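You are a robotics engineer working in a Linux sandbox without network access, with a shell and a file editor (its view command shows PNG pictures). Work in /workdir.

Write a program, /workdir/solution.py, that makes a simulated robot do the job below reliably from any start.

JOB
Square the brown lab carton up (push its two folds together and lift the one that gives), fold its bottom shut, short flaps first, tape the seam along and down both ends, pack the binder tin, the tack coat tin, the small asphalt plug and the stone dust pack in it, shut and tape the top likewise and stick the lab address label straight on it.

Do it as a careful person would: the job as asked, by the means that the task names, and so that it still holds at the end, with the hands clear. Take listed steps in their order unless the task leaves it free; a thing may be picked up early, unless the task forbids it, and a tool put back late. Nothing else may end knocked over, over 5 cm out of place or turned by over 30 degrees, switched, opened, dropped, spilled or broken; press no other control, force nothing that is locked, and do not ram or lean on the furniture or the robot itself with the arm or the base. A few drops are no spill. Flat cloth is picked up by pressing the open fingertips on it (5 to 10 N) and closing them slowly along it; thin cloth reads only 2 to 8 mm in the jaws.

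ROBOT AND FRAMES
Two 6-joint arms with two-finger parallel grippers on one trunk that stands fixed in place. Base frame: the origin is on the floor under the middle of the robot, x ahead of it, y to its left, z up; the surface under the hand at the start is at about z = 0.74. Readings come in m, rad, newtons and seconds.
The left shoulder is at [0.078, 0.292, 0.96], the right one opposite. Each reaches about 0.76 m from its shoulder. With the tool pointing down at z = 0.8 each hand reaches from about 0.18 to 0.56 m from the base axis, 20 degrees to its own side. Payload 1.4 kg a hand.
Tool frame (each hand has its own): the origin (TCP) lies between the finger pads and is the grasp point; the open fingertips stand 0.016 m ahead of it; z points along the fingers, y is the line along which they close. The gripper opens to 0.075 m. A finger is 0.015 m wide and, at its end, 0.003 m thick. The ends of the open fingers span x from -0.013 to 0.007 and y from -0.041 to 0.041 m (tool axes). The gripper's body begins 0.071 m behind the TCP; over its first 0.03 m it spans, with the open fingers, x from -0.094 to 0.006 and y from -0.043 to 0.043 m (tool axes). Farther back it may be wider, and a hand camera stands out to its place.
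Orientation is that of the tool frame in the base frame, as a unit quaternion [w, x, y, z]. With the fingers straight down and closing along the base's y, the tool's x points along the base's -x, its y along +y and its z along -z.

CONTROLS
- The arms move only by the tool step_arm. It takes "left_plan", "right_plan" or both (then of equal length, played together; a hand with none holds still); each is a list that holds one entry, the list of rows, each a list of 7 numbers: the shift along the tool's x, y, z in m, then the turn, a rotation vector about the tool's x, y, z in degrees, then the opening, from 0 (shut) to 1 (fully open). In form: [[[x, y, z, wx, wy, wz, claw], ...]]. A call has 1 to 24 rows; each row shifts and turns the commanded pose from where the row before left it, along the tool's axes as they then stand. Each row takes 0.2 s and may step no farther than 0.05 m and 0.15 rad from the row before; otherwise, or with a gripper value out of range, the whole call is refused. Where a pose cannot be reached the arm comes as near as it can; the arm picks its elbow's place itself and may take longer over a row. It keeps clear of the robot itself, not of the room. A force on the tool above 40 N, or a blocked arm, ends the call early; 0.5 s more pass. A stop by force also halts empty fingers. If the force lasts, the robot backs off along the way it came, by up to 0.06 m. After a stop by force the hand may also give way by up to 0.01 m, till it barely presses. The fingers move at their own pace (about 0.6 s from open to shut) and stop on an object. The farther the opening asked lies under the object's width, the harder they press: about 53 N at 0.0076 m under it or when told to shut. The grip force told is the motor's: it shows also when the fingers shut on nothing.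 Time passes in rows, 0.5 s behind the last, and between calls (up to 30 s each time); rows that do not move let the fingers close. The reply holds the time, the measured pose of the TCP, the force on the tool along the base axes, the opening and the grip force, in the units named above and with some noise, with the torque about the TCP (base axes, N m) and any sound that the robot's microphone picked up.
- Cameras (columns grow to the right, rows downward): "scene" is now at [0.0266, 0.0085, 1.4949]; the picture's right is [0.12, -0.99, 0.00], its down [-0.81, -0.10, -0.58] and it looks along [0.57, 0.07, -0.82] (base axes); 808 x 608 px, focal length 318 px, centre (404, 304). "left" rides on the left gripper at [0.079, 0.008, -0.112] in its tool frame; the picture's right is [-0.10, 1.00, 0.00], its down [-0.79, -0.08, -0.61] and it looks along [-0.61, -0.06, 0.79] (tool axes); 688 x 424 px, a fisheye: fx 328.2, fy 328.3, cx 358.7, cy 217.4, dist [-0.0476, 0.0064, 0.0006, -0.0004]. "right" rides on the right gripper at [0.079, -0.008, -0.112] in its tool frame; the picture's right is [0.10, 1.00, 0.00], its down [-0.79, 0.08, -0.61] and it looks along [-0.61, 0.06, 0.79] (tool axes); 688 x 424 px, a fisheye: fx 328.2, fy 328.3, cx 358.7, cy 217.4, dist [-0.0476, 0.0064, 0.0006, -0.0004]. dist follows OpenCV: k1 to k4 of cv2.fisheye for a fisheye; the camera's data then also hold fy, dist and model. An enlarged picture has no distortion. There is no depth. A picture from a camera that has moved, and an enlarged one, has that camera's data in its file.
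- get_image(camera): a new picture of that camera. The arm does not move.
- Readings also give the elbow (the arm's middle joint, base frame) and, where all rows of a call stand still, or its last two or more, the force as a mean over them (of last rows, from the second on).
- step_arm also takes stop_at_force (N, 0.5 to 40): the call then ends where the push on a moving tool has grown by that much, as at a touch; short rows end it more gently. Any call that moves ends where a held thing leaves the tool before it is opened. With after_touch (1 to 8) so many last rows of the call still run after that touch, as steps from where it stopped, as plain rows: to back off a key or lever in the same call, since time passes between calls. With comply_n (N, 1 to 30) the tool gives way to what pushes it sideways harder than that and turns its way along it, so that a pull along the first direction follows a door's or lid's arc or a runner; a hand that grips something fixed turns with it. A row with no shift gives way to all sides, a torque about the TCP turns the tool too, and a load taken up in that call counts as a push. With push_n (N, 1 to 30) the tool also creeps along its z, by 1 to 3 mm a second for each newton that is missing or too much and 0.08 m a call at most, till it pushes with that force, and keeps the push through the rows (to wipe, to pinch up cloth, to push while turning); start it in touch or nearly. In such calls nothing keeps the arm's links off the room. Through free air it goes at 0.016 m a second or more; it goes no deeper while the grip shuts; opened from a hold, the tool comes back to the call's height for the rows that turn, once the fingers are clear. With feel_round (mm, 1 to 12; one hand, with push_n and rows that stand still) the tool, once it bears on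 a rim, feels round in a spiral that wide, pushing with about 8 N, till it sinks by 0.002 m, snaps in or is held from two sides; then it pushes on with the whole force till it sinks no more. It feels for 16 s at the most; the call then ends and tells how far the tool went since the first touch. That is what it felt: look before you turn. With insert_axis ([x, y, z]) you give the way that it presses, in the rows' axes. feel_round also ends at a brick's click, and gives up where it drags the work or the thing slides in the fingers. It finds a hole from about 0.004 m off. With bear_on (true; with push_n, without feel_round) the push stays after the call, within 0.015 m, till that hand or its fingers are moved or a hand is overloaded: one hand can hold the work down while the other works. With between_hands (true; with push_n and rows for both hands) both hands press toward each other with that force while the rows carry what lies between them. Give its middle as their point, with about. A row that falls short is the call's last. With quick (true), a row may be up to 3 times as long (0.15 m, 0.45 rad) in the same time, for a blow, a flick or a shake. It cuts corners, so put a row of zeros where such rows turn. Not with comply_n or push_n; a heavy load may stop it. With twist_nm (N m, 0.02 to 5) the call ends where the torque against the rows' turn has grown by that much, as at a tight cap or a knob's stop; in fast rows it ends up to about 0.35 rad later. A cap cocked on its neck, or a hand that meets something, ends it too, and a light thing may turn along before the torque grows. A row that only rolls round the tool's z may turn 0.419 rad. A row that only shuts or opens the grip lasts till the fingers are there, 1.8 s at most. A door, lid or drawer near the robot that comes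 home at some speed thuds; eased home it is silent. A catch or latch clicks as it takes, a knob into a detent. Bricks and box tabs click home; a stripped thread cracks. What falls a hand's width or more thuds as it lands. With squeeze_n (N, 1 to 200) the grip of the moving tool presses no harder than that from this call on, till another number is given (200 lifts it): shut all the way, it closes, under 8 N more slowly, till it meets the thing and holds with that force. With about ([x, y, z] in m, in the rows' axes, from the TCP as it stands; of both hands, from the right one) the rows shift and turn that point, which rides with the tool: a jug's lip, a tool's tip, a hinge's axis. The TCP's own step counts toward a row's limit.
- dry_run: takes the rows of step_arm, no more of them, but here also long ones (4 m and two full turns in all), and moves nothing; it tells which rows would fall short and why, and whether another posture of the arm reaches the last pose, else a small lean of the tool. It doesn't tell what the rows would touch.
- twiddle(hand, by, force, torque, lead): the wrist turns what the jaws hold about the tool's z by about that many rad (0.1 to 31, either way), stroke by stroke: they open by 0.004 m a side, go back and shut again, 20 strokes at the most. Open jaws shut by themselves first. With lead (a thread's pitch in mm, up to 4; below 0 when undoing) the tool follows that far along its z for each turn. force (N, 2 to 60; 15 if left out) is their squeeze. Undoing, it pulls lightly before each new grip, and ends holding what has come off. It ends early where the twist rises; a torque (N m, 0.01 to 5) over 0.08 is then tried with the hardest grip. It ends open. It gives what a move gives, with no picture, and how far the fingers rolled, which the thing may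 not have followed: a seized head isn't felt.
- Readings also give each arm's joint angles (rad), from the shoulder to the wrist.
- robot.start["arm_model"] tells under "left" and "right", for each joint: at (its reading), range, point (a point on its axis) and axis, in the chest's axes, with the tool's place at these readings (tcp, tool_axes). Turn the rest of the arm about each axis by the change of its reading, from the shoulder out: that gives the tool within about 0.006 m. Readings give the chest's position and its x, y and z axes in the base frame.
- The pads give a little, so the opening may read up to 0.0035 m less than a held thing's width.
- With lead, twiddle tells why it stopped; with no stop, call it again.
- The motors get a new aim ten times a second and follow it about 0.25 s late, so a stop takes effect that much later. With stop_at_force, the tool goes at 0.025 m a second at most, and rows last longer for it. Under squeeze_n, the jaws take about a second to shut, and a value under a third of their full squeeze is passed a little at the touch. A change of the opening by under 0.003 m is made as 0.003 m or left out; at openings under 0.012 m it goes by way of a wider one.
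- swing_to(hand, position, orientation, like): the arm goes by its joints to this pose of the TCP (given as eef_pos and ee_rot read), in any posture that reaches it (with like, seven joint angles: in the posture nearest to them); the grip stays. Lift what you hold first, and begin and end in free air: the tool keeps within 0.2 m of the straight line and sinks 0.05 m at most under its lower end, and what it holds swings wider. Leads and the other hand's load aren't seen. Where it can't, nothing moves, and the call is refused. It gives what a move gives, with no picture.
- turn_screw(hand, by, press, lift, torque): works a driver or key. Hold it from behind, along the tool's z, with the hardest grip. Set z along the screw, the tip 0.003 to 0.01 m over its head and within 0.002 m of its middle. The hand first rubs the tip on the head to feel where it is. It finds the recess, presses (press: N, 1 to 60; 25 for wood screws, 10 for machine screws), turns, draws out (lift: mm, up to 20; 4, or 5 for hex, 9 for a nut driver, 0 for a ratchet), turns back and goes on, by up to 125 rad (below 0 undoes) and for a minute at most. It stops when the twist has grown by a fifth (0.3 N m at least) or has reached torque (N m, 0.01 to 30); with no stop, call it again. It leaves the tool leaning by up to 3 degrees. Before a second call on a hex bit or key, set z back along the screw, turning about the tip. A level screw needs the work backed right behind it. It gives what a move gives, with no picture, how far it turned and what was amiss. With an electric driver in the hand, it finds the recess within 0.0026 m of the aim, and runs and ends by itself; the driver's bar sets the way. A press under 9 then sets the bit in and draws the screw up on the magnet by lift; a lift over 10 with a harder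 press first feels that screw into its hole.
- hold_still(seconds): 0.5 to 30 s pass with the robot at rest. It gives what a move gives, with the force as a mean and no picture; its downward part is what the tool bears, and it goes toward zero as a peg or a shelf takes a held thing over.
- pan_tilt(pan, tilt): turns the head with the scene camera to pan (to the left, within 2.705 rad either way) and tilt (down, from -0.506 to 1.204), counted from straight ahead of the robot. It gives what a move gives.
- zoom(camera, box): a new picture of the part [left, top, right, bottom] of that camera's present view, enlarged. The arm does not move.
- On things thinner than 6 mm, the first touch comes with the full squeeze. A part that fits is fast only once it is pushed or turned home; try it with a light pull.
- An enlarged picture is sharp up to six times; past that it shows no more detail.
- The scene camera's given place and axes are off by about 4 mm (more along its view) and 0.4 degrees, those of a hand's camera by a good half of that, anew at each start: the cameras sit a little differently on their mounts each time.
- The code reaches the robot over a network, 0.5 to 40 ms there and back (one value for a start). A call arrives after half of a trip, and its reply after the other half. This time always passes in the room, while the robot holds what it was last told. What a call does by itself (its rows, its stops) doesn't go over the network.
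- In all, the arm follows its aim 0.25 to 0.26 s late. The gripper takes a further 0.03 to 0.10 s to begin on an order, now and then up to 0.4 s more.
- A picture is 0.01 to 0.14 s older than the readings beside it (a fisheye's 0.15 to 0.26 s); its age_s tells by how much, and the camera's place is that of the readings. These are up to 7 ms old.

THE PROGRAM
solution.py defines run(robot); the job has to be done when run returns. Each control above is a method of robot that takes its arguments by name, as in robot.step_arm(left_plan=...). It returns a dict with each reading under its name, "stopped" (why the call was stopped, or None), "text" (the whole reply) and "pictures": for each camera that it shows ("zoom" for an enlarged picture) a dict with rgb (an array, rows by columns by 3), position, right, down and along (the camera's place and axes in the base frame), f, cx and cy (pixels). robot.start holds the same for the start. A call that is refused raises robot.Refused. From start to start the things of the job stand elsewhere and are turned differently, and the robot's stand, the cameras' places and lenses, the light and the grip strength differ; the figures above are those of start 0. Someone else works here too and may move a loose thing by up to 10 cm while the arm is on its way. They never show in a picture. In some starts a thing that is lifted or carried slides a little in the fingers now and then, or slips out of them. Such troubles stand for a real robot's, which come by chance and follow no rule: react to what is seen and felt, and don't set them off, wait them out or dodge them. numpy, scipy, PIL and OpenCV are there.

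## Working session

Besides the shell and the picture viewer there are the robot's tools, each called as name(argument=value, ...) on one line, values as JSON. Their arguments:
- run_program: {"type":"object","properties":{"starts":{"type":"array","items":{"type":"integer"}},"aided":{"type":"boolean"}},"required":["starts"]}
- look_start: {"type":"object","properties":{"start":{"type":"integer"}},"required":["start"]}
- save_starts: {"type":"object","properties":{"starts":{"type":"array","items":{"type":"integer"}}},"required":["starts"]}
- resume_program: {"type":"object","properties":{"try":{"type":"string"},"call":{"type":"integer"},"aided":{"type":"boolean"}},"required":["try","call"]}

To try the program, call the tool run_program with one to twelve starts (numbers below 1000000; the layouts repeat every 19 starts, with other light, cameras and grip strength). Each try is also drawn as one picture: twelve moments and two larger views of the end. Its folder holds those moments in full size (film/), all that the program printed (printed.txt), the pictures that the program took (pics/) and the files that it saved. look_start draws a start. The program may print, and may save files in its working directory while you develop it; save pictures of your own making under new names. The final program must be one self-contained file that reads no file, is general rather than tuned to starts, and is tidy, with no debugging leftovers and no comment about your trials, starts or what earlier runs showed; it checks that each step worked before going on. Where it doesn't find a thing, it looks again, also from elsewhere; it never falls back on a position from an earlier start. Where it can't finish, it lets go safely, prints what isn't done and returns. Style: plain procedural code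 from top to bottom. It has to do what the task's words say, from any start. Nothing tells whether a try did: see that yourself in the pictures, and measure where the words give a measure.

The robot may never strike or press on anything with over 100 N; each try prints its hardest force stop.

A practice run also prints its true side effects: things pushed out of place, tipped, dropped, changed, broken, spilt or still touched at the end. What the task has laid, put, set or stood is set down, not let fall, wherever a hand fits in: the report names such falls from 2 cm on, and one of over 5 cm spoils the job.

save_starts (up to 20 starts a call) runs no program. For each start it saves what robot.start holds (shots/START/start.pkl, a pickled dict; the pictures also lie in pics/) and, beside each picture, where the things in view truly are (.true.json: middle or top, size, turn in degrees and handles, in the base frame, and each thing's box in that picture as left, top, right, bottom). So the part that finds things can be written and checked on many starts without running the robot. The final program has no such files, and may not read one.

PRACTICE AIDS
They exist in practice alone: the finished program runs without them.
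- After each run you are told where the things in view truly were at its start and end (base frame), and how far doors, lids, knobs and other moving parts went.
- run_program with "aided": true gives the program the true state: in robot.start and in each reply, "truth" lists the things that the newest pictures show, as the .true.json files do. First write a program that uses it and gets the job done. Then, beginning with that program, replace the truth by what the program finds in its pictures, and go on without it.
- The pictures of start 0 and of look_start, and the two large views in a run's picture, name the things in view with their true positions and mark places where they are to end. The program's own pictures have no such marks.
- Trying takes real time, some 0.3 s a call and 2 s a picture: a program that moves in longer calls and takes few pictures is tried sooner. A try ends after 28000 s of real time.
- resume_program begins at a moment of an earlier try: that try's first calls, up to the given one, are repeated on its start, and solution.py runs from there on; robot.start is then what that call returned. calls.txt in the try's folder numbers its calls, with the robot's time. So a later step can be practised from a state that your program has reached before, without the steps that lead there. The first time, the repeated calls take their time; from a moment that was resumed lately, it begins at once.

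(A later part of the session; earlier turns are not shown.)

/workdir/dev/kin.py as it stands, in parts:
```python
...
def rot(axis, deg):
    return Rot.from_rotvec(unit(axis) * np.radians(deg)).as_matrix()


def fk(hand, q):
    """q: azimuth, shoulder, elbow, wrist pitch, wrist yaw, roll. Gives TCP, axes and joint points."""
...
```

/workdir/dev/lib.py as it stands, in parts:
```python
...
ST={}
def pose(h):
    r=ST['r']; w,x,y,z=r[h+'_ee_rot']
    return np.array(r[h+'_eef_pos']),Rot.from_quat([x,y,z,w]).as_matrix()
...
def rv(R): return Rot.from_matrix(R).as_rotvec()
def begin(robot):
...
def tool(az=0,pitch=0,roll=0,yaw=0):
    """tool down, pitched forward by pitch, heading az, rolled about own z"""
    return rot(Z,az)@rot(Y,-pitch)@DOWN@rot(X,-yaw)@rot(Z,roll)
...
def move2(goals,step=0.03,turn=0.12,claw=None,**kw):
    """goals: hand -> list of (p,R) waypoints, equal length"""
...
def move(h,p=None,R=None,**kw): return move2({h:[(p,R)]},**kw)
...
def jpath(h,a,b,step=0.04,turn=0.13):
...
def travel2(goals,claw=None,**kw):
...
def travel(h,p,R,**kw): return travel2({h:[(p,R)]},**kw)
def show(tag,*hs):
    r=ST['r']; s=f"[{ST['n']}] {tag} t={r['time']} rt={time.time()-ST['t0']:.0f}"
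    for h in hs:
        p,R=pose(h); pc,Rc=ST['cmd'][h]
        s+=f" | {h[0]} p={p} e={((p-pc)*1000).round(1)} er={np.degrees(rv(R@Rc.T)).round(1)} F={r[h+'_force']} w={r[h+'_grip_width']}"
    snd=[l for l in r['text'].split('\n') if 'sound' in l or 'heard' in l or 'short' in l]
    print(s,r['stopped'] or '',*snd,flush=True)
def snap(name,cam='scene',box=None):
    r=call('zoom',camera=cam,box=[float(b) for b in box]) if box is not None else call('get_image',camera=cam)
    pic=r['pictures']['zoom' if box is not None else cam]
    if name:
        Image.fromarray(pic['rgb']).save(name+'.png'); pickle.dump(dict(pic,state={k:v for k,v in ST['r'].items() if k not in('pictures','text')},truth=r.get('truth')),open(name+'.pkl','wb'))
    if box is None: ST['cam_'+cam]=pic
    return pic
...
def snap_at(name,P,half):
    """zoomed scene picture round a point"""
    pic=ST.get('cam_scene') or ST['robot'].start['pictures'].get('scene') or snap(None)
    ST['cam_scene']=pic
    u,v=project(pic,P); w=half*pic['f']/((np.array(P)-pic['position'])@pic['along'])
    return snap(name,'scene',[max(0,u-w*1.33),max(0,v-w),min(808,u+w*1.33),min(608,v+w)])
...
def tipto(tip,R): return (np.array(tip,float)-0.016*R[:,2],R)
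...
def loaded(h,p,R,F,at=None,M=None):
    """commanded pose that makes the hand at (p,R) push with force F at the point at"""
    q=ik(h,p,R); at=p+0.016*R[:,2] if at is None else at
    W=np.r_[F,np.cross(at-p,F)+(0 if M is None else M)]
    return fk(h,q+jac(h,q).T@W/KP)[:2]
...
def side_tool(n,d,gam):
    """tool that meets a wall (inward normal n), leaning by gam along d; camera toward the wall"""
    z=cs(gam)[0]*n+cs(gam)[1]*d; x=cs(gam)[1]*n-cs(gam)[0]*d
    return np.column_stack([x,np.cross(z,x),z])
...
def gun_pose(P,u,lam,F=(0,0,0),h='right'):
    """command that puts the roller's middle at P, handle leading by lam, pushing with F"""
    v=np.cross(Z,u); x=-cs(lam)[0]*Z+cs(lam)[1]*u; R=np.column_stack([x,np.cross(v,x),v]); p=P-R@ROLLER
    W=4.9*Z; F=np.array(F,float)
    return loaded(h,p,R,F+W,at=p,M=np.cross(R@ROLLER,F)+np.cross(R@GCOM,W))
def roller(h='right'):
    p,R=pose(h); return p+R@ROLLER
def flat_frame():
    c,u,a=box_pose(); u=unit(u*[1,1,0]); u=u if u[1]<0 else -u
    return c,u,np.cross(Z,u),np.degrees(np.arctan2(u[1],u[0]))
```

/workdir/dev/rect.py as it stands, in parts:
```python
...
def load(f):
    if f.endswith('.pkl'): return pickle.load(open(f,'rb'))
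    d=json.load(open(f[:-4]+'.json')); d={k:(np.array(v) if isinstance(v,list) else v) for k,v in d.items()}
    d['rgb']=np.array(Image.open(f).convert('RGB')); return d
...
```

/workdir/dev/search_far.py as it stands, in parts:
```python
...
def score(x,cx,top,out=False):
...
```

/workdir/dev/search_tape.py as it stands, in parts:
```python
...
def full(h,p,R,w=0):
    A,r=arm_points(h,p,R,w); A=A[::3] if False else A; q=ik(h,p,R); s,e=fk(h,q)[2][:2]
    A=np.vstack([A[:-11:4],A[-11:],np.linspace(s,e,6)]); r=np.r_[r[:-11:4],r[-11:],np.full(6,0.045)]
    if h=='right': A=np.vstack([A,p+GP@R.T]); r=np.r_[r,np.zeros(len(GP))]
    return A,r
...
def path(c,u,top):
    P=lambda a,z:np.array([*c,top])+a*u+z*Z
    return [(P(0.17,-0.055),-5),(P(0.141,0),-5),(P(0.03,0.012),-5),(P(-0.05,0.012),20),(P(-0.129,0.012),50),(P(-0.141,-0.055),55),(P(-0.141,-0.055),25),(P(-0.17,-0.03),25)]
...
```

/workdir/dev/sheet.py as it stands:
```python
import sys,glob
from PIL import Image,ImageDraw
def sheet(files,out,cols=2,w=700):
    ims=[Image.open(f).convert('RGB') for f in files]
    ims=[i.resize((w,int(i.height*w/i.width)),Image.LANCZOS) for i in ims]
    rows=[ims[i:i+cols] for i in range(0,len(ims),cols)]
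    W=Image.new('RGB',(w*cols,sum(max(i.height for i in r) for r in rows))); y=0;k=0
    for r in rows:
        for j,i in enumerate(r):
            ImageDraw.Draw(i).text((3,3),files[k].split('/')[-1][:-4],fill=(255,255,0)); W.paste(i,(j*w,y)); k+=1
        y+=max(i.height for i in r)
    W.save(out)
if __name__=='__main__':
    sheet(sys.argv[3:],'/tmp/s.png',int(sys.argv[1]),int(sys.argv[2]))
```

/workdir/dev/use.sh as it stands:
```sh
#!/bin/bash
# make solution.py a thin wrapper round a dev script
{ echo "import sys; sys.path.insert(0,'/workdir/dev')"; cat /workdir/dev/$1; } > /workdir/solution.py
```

```bash
cd /workdir/dev; cat > /tmp/q.py <<'E'
import sys; sys.path.insert(0,'/workdir/dev')
from search_far import *
for top,lams in((0.931,(70,80,90)),(0.85,(55,65,75))):
  for cx,cy in((0.39,-0.15),(0.42,-0.1),(0.42,-0.15),(0.42,-0.2),(0.45,-0.15)):
    s=f'{top} {cx} {cy} '
    for lam in lams:
        best=None
        for a,b in((-0.06,-0.04),(-0.02,-0.04),(-0.04,0)):
            for pitch in(15,22,30,38):
                for roll in(-45,0):
                    x=(cy,0,lam,a,b,pitch,0,roll); sc=score(x,cx,top)
                    if best is None or sc<best[0]: best=(sc,x)
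        s+=f'| {best[1][2:6]+best[1][7:]} {score(best[1],cx,top,True)[:4] if best[0]<1 else None}'
    print(s)
E
python3 /tmp/q.py
```

```text
0.931 0.39 -0.15 | (70, -0.02, -0.04, 38, -45) [0.272 1.041 0.059 0.031]| (80, -0.02, -0.04, 38, 0) [0.263 0.996 0.027 0.044]| (90, -0.02, -0.04, 38, 0) [0.258 0.996 0.027 0.052]
0.931 0.42 -0.1 | (70, -0.02, -0.04, 38, 0) [0.295 1.035 0.059 0.046]| (80, -0.06, -0.04, 22, -45) [0.114 0.627 0.057 0.046]| (90, -0.06, -0.04, 15, -45) None
0.931 0.42 -0.15 | (70, -0.06, -0.04, 30, 0) [0.325 0.757 0.059 0.034]| (80, -0.02, -0.04, 38, 0) [0.314 0.944 0.057 0.053]| (90, -0.02, -0.04, 30, 0) [0.309 0.632 0.057 0.061]
0.931 0.42 -0.2 | (70, -0.06, -0.04, 30, -45) [0.36  0.679 0.059 0.025]| (80, -0.06, -0.04, 30, -45) [0.348 0.679 0.057 0.044]| (90, -0.02, -0.04, 38, -45) [0.341 0.738 0.057 0.057]
0.931 0.45 -0.15 | (70, -0.06, -0.04, 30, -45) [0.375 0.756 0.087 0.036]| (80, -0.02, -0.04, 38, -45) [0.364 0.906 0.087 0.058]| (90, -0.02, -0.04, 30, -45) [0.358 0.584 0.087 0.061]
0.85 0.39 -0.15 | (55, -0.02, -0.04, 30, -45) [0.099 1.059 0.027 0.025]| (65, -0.02, -0.04, 30, -45) [0.099 1.059 0.027 0.04 ]| (75, -0.06, -0.04, 22, -45) [0.099 0.877 0.027 0.048]
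0.85 0.42 -0.1 | (55, -0.02, -0.04, 22, -45) [0.147 0.848 0.057 0.033]| (65, -0.02, -0.04, 30, -45) [0.147 1.11  0.057 0.056]| (75, -0.02, -0.04, 22, 0) [0.147 0.802 0.057 0.061]
0.85 0.42 -0.15 | (55, -0.04, 0, 30, 0) [0.187 0.827 0.057 0.022]| (65, -0.04, 0, 30, 0) [0.187 0.827 0.057 0.039]| (75, -0.02, -0.04, 30, -45) [0.187 0.987 0.057 0.058]
0.85 0.42 -0.2 | (55, -0.06, -0.04, 22, -45) [0.267 0.617 0.057 0.017]| (65, -0.06, -0.04, 22, -45) [0.267 0.617 0.057 0.032]| (75, -0.06, -0.04, 22, -45) [0.267 0.617 0.057 0.047]
0.85 0.45 -0.15 | (55, -0.06, -0.04, 22, -45) [0.286 0.764 0.087 0.018]| (65, -0.06, -0.04, 22, -45) [0.286 0.764 0.087 0.038]| (75, -0.02, -0.04, 30, -45) [0.286 0.853 0.087 0.056]
```

```bash
cd /workdir; cat > dev/e32.py <<'E'
from lib import *
def run(robot):
    begin(robot); T=ST['truth']; h='right'; V=ST['V']; c,u=V['c'],V['u']; v=np.cross(Z,u); LAM=85
    def rep(tag,pic=None):
        r=ST['r']
        if pic: snap(pic)
        d=roller()-c; p,R=pose(h); pc,Rc=ST['cmd'][h]
        print(ST['n'],tag,r['time'],'roller',np.array([d@u,d@v,d@Z]).round(3),'lam',round(np.degrees(np.arctan2(R[:,0]@u,-R[2,0]))),'er',round(np.linalg.norm(rv(R@Rc.T)),2),'box',(flat_frame()[0]-c).round(3),round(flat_frame()[3],1),r['stopped'] or '',*[l for l in r['text'].split('\n') if 'heard' in l or 'short' in l or 'clear' in l])
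        if r['stopped']: raise SystemExit
    P=lambda a,z: c+a*u+z*Z-0.002*v
    move(h,*gun_pose(P(0.141,-0.005),u,-5,-4*u),step=0.006)
    move2({h:[gun_pose(P(0.141,0.035),u,-5,-4*u+0.5*Z),gun_pose(P(0.137,0.07),u,-5,-1.5*u+0.5*Z)]},step=0.004)
    move(h,*gun_pose(P(0.118,0.075),u,-5),step=0.005)
    move(h,*gun_pose(P(0.118,0.067),u,-5,-8*Z),step=0.005)
    move(h,*gun_pose(P(0.02,0.067),u,-5,-9*Z-1*u),step=0.006); rep('top')
    R=side_tool(u,-Z,55)@rot(Z,180); Q=c+0.055*Z-0.06*u; move('left',*tipto(Q+0.01*Z,R),step=0.01); move('left',*tipto(Q+0.06*Z-0.05*u,R),step=0.015)
    HIGHP=fk('left',np.array([-0.55,-0.15,1.35,0.3,0,-1.2]))[:2]; travel('left',*HIGHP,claw=0); rep('left up','a')
    move(h,*gun_pose(P(-0.04,0.067),u,35,-8*Z-1*u),step=0.008,turn=0.05); rep('top')
    move(h,*gun_pose(P(-0.10,0.067),u,LAM,-6*Z),step=0.008,turn=0.05); rep('top'); z=(roller()-c)[2]
    move(h,*gun_pose(P(-0.15,z),u,LAM,-3.5*Z),step=0.004); rep('edge')
    move(h,*gun_pose(P(-0.155,z-0.018),u,LAM),step=0.004); rep('off')
    Q=c+0.055*Z-0.03*u-0.045*v; R=tool(np.degrees(np.arctan2(Q[1]-0.3,Q[0]-0.06)),30,-45)
    travel2({'left':[tipto(Q+0.2*Z,tool(-50,65,-45)),tipto(Q+0.03*Z,R)]}); rep('left over','b')
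    move('left',*tipto(Q,R),step=0.008); move('left',*loaded('left',*tipto(Q,R),-13*Z),step=0.008); rep('left press'); show('','left')
    move(h,*gun_pose(P(-0.141,z-0.02),u,LAM,4*u),step=0.004); rep('wall')
    move(h,*gun_pose(P(-0.141,z-0.068),u,LAM,4*u-0.5*Z),step=0.004); rep('down','c'); a=(roller()-c)@u
    move(h,*gun_pose(P(a,z-0.068),u,LAM,0.5*u),step=0.004); rep('eased')
    move('left',*tipto(Q+0.03*Z,R),step=0.01); travel2({'left':[tipto(Q+0.2*Z,tool(-50,65,-45)),HIGHP]})
    for lam in(55,45,38,31,24,17,10):
        move(h,*gun_pose(P(a,z-0.068),u,lam),step=0.008,turn=0.05); rep('tilt')
        if 'snap' in ST['r']['text']: break
    move(h,*gun_pose(P(-0.16,0.0),u,35),step=0.01); move(h,*gun_pose(P(-0.16,0.10),u,35),step=0.015); move(h,*gun_pose(P(0.2,0.11),u,10),step=0.03); rep('back')
    travel('left',[0.38,0.13,0.93],tool(0,0,90,-15),claw=1); snap('z','left'); snap_at('y',c,0.16)
E
dev/use.sh e32.py; python3 dev/mock.py dev/e32.py 056_start9 462.2 2>&1 | grep -E "MOCK|Error|Trace|!!" | grep -v gun
```

```text
   MOCK call 20 both near 0.029
   MOCK call 21 both near 0.025
   MOCK call 23 both near 0.017
   MOCK call 24 both near 0.02
   MOCK call 35 both near 0.018
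```

resume_program(try="056_start9", call=311, aided=true)

```text
start 9: the program crashed; ended at 507 s after 16 calls; force stops 0; side effects: lc gun is still touched; picture: runs/061_start9/film.png
truly, at the start (base frame, m): binder tin middle [0.692, 0.063, 0.758], turned -178.0 degrees; brown lab carton inside top [0.415, 0.135, 0.828], turned -90.0 degrees; tack coat tin middle [0.658, -0.103, 0.758], turned 163.0 degrees; small asphalt plug middle [0.718, -0.337, 0.759], turned -10.0 degrees; stone dust pack middle [0.635, 0.306, 0.757], turned -151.0 degrees; lab address label middle [0.455, 0.38, 0.815], turned -90.0 degrees; brown lab carton back bottom flap middle [0.366, -0.035, 0.752], turned to 0.0 degrees (shut 90.0, open 0.0); brown lab carton back wall middle [0.46, -0.035, 0.752], turned to 178.0 degrees (shut 90.0, open 0.0); brown lab carton left bottom flap middle [0.37, 0.175, 0.749], turned to 0.0 degrees (shut 90.0, open 0.0); brown lab carton front bottom flap middle [0.366, 0.135, 0.742], turned to 0.0 degrees (shut 90.0, open 0.0); brown lab carton left wall middle [0.46, 0.175, 0.749], turned to 2.0 degrees (shut 90.0, open 0.0); label feeder middle [0.481, 0.38, 0.777], turned -90.0 degrees; brown lab carton back top flap middle [0.554, -0.035, 0.752], turned to 0.0 degrees (shut 90.0, open 0.0); red tape gun middle [0.466, -0.271, 0.769], turned 10.0 degrees; brown lab carton left top flap middle [0.55, 0.175, 0.749], turned to 0.0 degrees (shut 90.0, open 0.0); brown lab carton front top flap middle [0.554, 0.135, 0.742], turned to 0.0 degrees (shut 90.0, open 0.0)
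truly, at the end (base frame, m): brown lab carton middle [0.317, -0.138, 0.876], turned -88.0 degrees; binder tin middle [0.692, 0.063, 0.758], turned -178.0 degrees; brown lab carton inside top [0.404, -0.135, 0.921], turned -88.0 degrees; tack coat tin middle [0.658, -0.103, 0.758], turned 163.0 degrees; small asphalt plug middle [0.718, -0.337, 0.759], turned -10.0 degrees; stone dust pack middle [0.635, 0.306, 0.757], turned -151.0 degrees; lab address label middle [0.455, 0.38, 0.815], turned -90.0 degrees; red tape gun middle [0.402, 0.169, 0.981], turned -89.0 degrees; brown lab carton front bottom flap middle [0.36, -0.136, 0.927], turned to 90.4 degrees (shut 90.0, open 0.0); brown lab carton left bottom flap middle [0.4, -0.053, 0.914], turned to 102.5 degrees (shut 90.0, open 0.0); brown lab carton back bottom flap middle [0.447, -0.138, 0.927], turned to 90.7 degrees (shut 90.0, open 0.0); brown lab carton left wall middle [0.4, -0.011, 0.876], turned to 88.3 degrees (shut 90.0, open 0.0); brown lab carton right bottom flap middle [0.408, -0.222, 0.912], turned to 105.5 degrees (shut 90.0, open 0.0); label feeder middle [0.481, 0.38, 0.777], turned -90.0 degrees; brown lab carton back wall middle [0.49, -0.137, 0.876], turned to 91.7 degrees (shut 90.0, open 0.0); brown lab carton left top flap middle [0.4, -0.011, 0.787], turned to -0.0 degrees (shut 90.0, open 0.0)
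truly, parts that move: brown lab carton back bottom flap turns from 90 (shut) to 0 (open) degrees: 0 at the start, 0 to 90.8 on the way, 90.7 at the end; brown lab carton back wall turns from 90 (shut) to 0 (open) degrees: 178 at the start, 91.7 to 178 on the way, 91.7 at the end; brown lab carton left bottom flap turns from 90 (shut) to 0 (open) degrees: 0 at the start, 0 to 102.5 on the way, 102.5 at the end; brown lab carton front bottom flap turns from 90 (shut) to 0 (open) degrees: 0 at the start, 0 to 90.4 on the way, 90.4 at the end; brown lab carton left wall turns from 90 (shut) to 0 (open) degrees: 2 at the start, 2 to 88.3 on the way, 88.3 at the end; brown lab carton back top flap turns from 90 (shut) to 0 (open) degrees: 0 at the start, 0 to 0 on the way, 0 at the end; brown lab carton left top flap turns from 90 (shut) to 0 (open) degrees: 0 at the start, 0 to 0 on the way, -0 at the end; brown lab carton front top flap turns from 90 (shut) to 0 (open) degrees: 0 at the start, -3 to 0.2 on the way, 0.2 at the end
5 top 478.8 roller [ 0.019 -0.     0.067] lam -6 er 0.18 box [ 0.004 -0.003  0.   ] -88.2  heard: rip, rip
9 left up 487.6 roller [ 0.017 -0.001  0.067] lam -6 er 0.18 box [ 0.003 -0.003  0.   ] -88.2 
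11 top 494.2 roller [-0.053 -0.     0.062] lam 32 er 0.02 box [-0.001 -0.003  0.   ] -88.2  heard: rip
13 top 500.4 roller [-0.101 -0.001  0.064] lam 82 er 0.12 box [-0.001 -0.003  0.   ] -88.2  heard: rip
14 edge 503.7 roller [-0.158  0.001  0.04 ] lam 78 er 0.03 box [-0.001 -0.004  0.   ] -88.2 
15 off 504.8 roller [-0.157  0.002  0.052] lam 84 er 0.03 box [-0.001 -0.004  0.   ] -88.2 
Traceback (most recent call last):
  File "solution.py", line 24, in run
    travel2({'left':[tipto(Q+0.2*Z,tool(-50,65,-45)),tipto(Q+0.03*Z,R)]}); rep('left over','b')
    ~~~~~~~^^^^^^^^^^^^^^^^^^^^^^^^^^^^^^^^^^^^^^^^^^^^^^^^^^^^^^^^^^^^^^
  File "/workdir/dev/lib.py", line 102, in travel2
    return play({h:P+[P[-1]]*(n-len(P)) for h,P in paths.items()})
  File "/workdir/dev/lib.py", line 62, in play
    raise RuntimeError([l for l in r['text'].split('\n') if 'out of reach' in l])
RuntimeError: ['left hand out of reach, approached as far as the arm can: row 7 (row 7: the arm would meet the other arm; short by 0.005 m and 0.017 rad)']
```

```bash
cd /workdir/runs/061_start9; python3 ../../dev/sheet.py 2 808 a.png $(ls film/* | tail -1); cd /workdir; python3 - <<'E'
import sys; sys.path.insert(0,'dev')
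from search_tape import *
L=pickle.load(open('runs/061_start9/cmdlog.pkl','rb')); ks=list(L)
cmd=pickle.loads(L[ks[-2]])[0]; print(ks[-1])
V=pickle.loads(L[ks[-2]])[3]; c,u=V['c'],V['u']; v=np.cross(Z,u)
Q=c+0.055*Z-0.03*u-0.045*v; R=tool(np.degrees(np.arctan2(Q[1]-0.3,Q[0]-0.06)),30,-45)
a=tipto(Q+0.2*Z,tool(-50,65,-45)); P=jpath('left',cmd['left'],a)+jpath('left',a,tipto(Q+0.03*Z,R))
B=full('right',*cmd['right'],0.02); print(cmd['right'][0],fk('right',ik('right',*cmd['right']))[2])
for i,w in enumerate(P):
    A=full('left',*w); D=cdist(A[0],B[0])-A[1][:,None]-B[1]; k=np.unravel_index(D.argmin(),D.shape)
    print(i+1,w[0],round(D.min(),3),A[0][k[0]],A[1][k[0]],B[0][k[1]],B[1][k[1]],ik('left',*w).round(2))
E
```

```text
(506.7, (0.355, -0.0965, 1.1263), (0.3919, 0.2168, 0.9818))
[0.3889 0.2163 0.9974] [array([ 0.0656, -0.2808,  0.96  ]), array([ 0.1332, -0.0484,  1.0652]), array([0.2007, 0.1839, 0.994 ]), array([0.2213, 0.2549, 0.9983])]
1 [0.4046 0.018  1.3348] 0.068 [0.0766 0.2888 0.96  ] 0.045 [0.1878 0.2701 0.9569] 0.0 [-0.6  -0.12  1.38  0.31 -0.   -1.14]
2 [ 0.4026 -0.0045  1.3023] 0.068 [0.076 0.288 0.96 ] 0.045 [0.1878 0.2701 0.9569] 0.0 [-0.64 -0.09  1.42  0.32 -0.   -1.08]
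3 [ 0.3974 -0.0257  1.2694] 0.068 [0.0729 0.2894 1.0127] 0.045 [0.2213 0.2549 0.9983] 0.04 [-0.69 -0.06  1.45  0.33 -0.   -1.02]
4 [ 0.3893 -0.0453  1.2363] 0.067 [0.0735 0.2878 1.0127] 0.045 [0.2213 0.2549 0.9983] 0.04 [-0.73 -0.03  1.48  0.34 -0.   -0.96]
5 [ 0.3785 -0.0632  1.2032] 0.066 [0.074  0.2861 1.0128] 0.045 [0.2213 0.2549 0.9983] 0.04 [-0.78 -0.01  1.52  0.35 -0.   -0.9 ]
6 [ 0.3652 -0.0789  1.1703] 0.066 [0.0744 0.2844 1.0128] 0.045 [0.2213 0.2549 0.9983] 0.04 [-0.82  0.02  1.55  0.36 -0.   -0.84]
7 [ 0.3497 -0.0924  1.1378] 0.051 [ 0.1954 -0.0257  1.135 ] 0.0 [ 0.1332 -0.0484  1.0652] 0.045 [-0.87  0.05  1.58  0.37 -0.   -0.78]
8 [ 0.3548 -0.0982  1.1042] 0.044 [ 0.2016 -0.0307  1.1193] 0.0 [ 0.1332 -0.0484  1.0652] 0.045 [-0.87  0.15  1.52  0.47 -0.01 -0.77]
9 [ 0.3577 -0.1015  1.0707] 0.039 [ 0.207  -0.0347  1.1037] 0.0 [ 0.1332 -0.0484  1.0652] 0.045 [-0.87  0.24  1.45  0.56 -0.02 -0.76]
10 [ 0.3585 -0.1023  1.0378] 0.038 [ 0.2117 -0.0378  1.0884] 0.0 [ 0.1332 -0.0484  1.0652] 0.045 [-0.87  0.33  1.39  0.65 -0.02 -0.75]
11 [ 0.3574 -0.1008  1.0057] 0.039 [ 0.2159 -0.0401  1.0734] 0.0 [ 0.1332 -0.0484  1.0652] 0.045 [-0.86  0.42  1.32  0.75 -0.03 -0.74]
12 [ 0.3543 -0.097   0.9749] 0.036 [0.1069 0.2453 1.0518] 0.045 [0.211  0.2194 0.9961] 0.04 [-0.86  0.52  1.26  0.84 -0.04 -0.72]
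```

View /tmp/s.png

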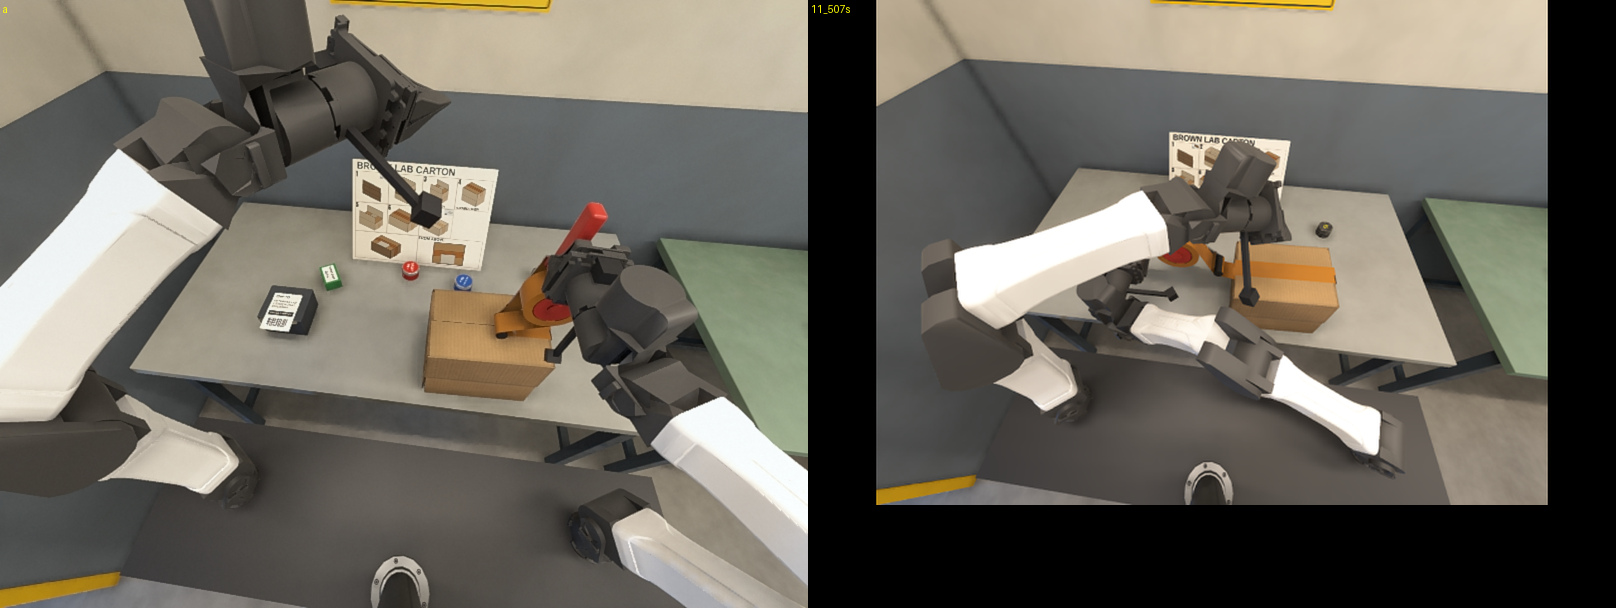

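```bash
cd /workdir; ls; ls dev; wc -l dev/*.py
```

```text
dev
pics
runs
shots
solution.py
start0
__pycache__
base0.py
carve.py
e1.py
e10.py
e11.py
e12.py
e13.py
e14.py
e15.py
e16.py
e17.py
e18.py
e19.py
e2.py
e20.py
e21.py
e22.py
e23.py
e24.py
e25.py
e26.py
e27.py
e28.py
e29.py
e3.py
e30.py
e31.py
e32.py
e4.py
e5.py
e6.py
e7.py
e8.py
e9.py
kin.py
layouts.py
lib.py
mock.py
rect.py
search_far.py
search_tape.py
sheet.py
use.sh
vox0.npy
vox1.npy
    8 dev/base0.py
   27 dev/carve.py
   29 dev/e1.py
   17 dev/e10.py
    8 dev/e11.py
   18 dev/e12.py
   34 dev/e13.py
   17 dev/e14.py
   27 dev/e15.py
   40 dev/e16.py
   17 dev/e17.py
    7 dev/e18.py
   27 dev/e19.py
   14 dev/e2.py
   23 dev/e20.py
   22 dev/e21.py
   20 dev/e22.py
   36 dev/e23.py
   32 dev/e24.py
   31 dev/e25.py
   24 dev/e26.py
   19 dev/e27.py
   18 dev/e28.py
   45 dev/e29.py
   20 dev/e3.py
   14 dev/e30.py
   27 dev/e31.py
   33 dev/e32.py
   31 dev/e4.py
   15 dev/e5.py
   19 dev/e6.py
   23 dev/e7.py
   28 dev/e8.py
   29 dev/e9.py
   61 dev/kin.py
   29 dev/layouts.py
  305 dev/lib.py
   47 dev/mock.py
   19 dev/rect.py
   21 dev/search_far.py
   45 dev/search_tape.py
   14 dev/sheet.py
 1340 total
```

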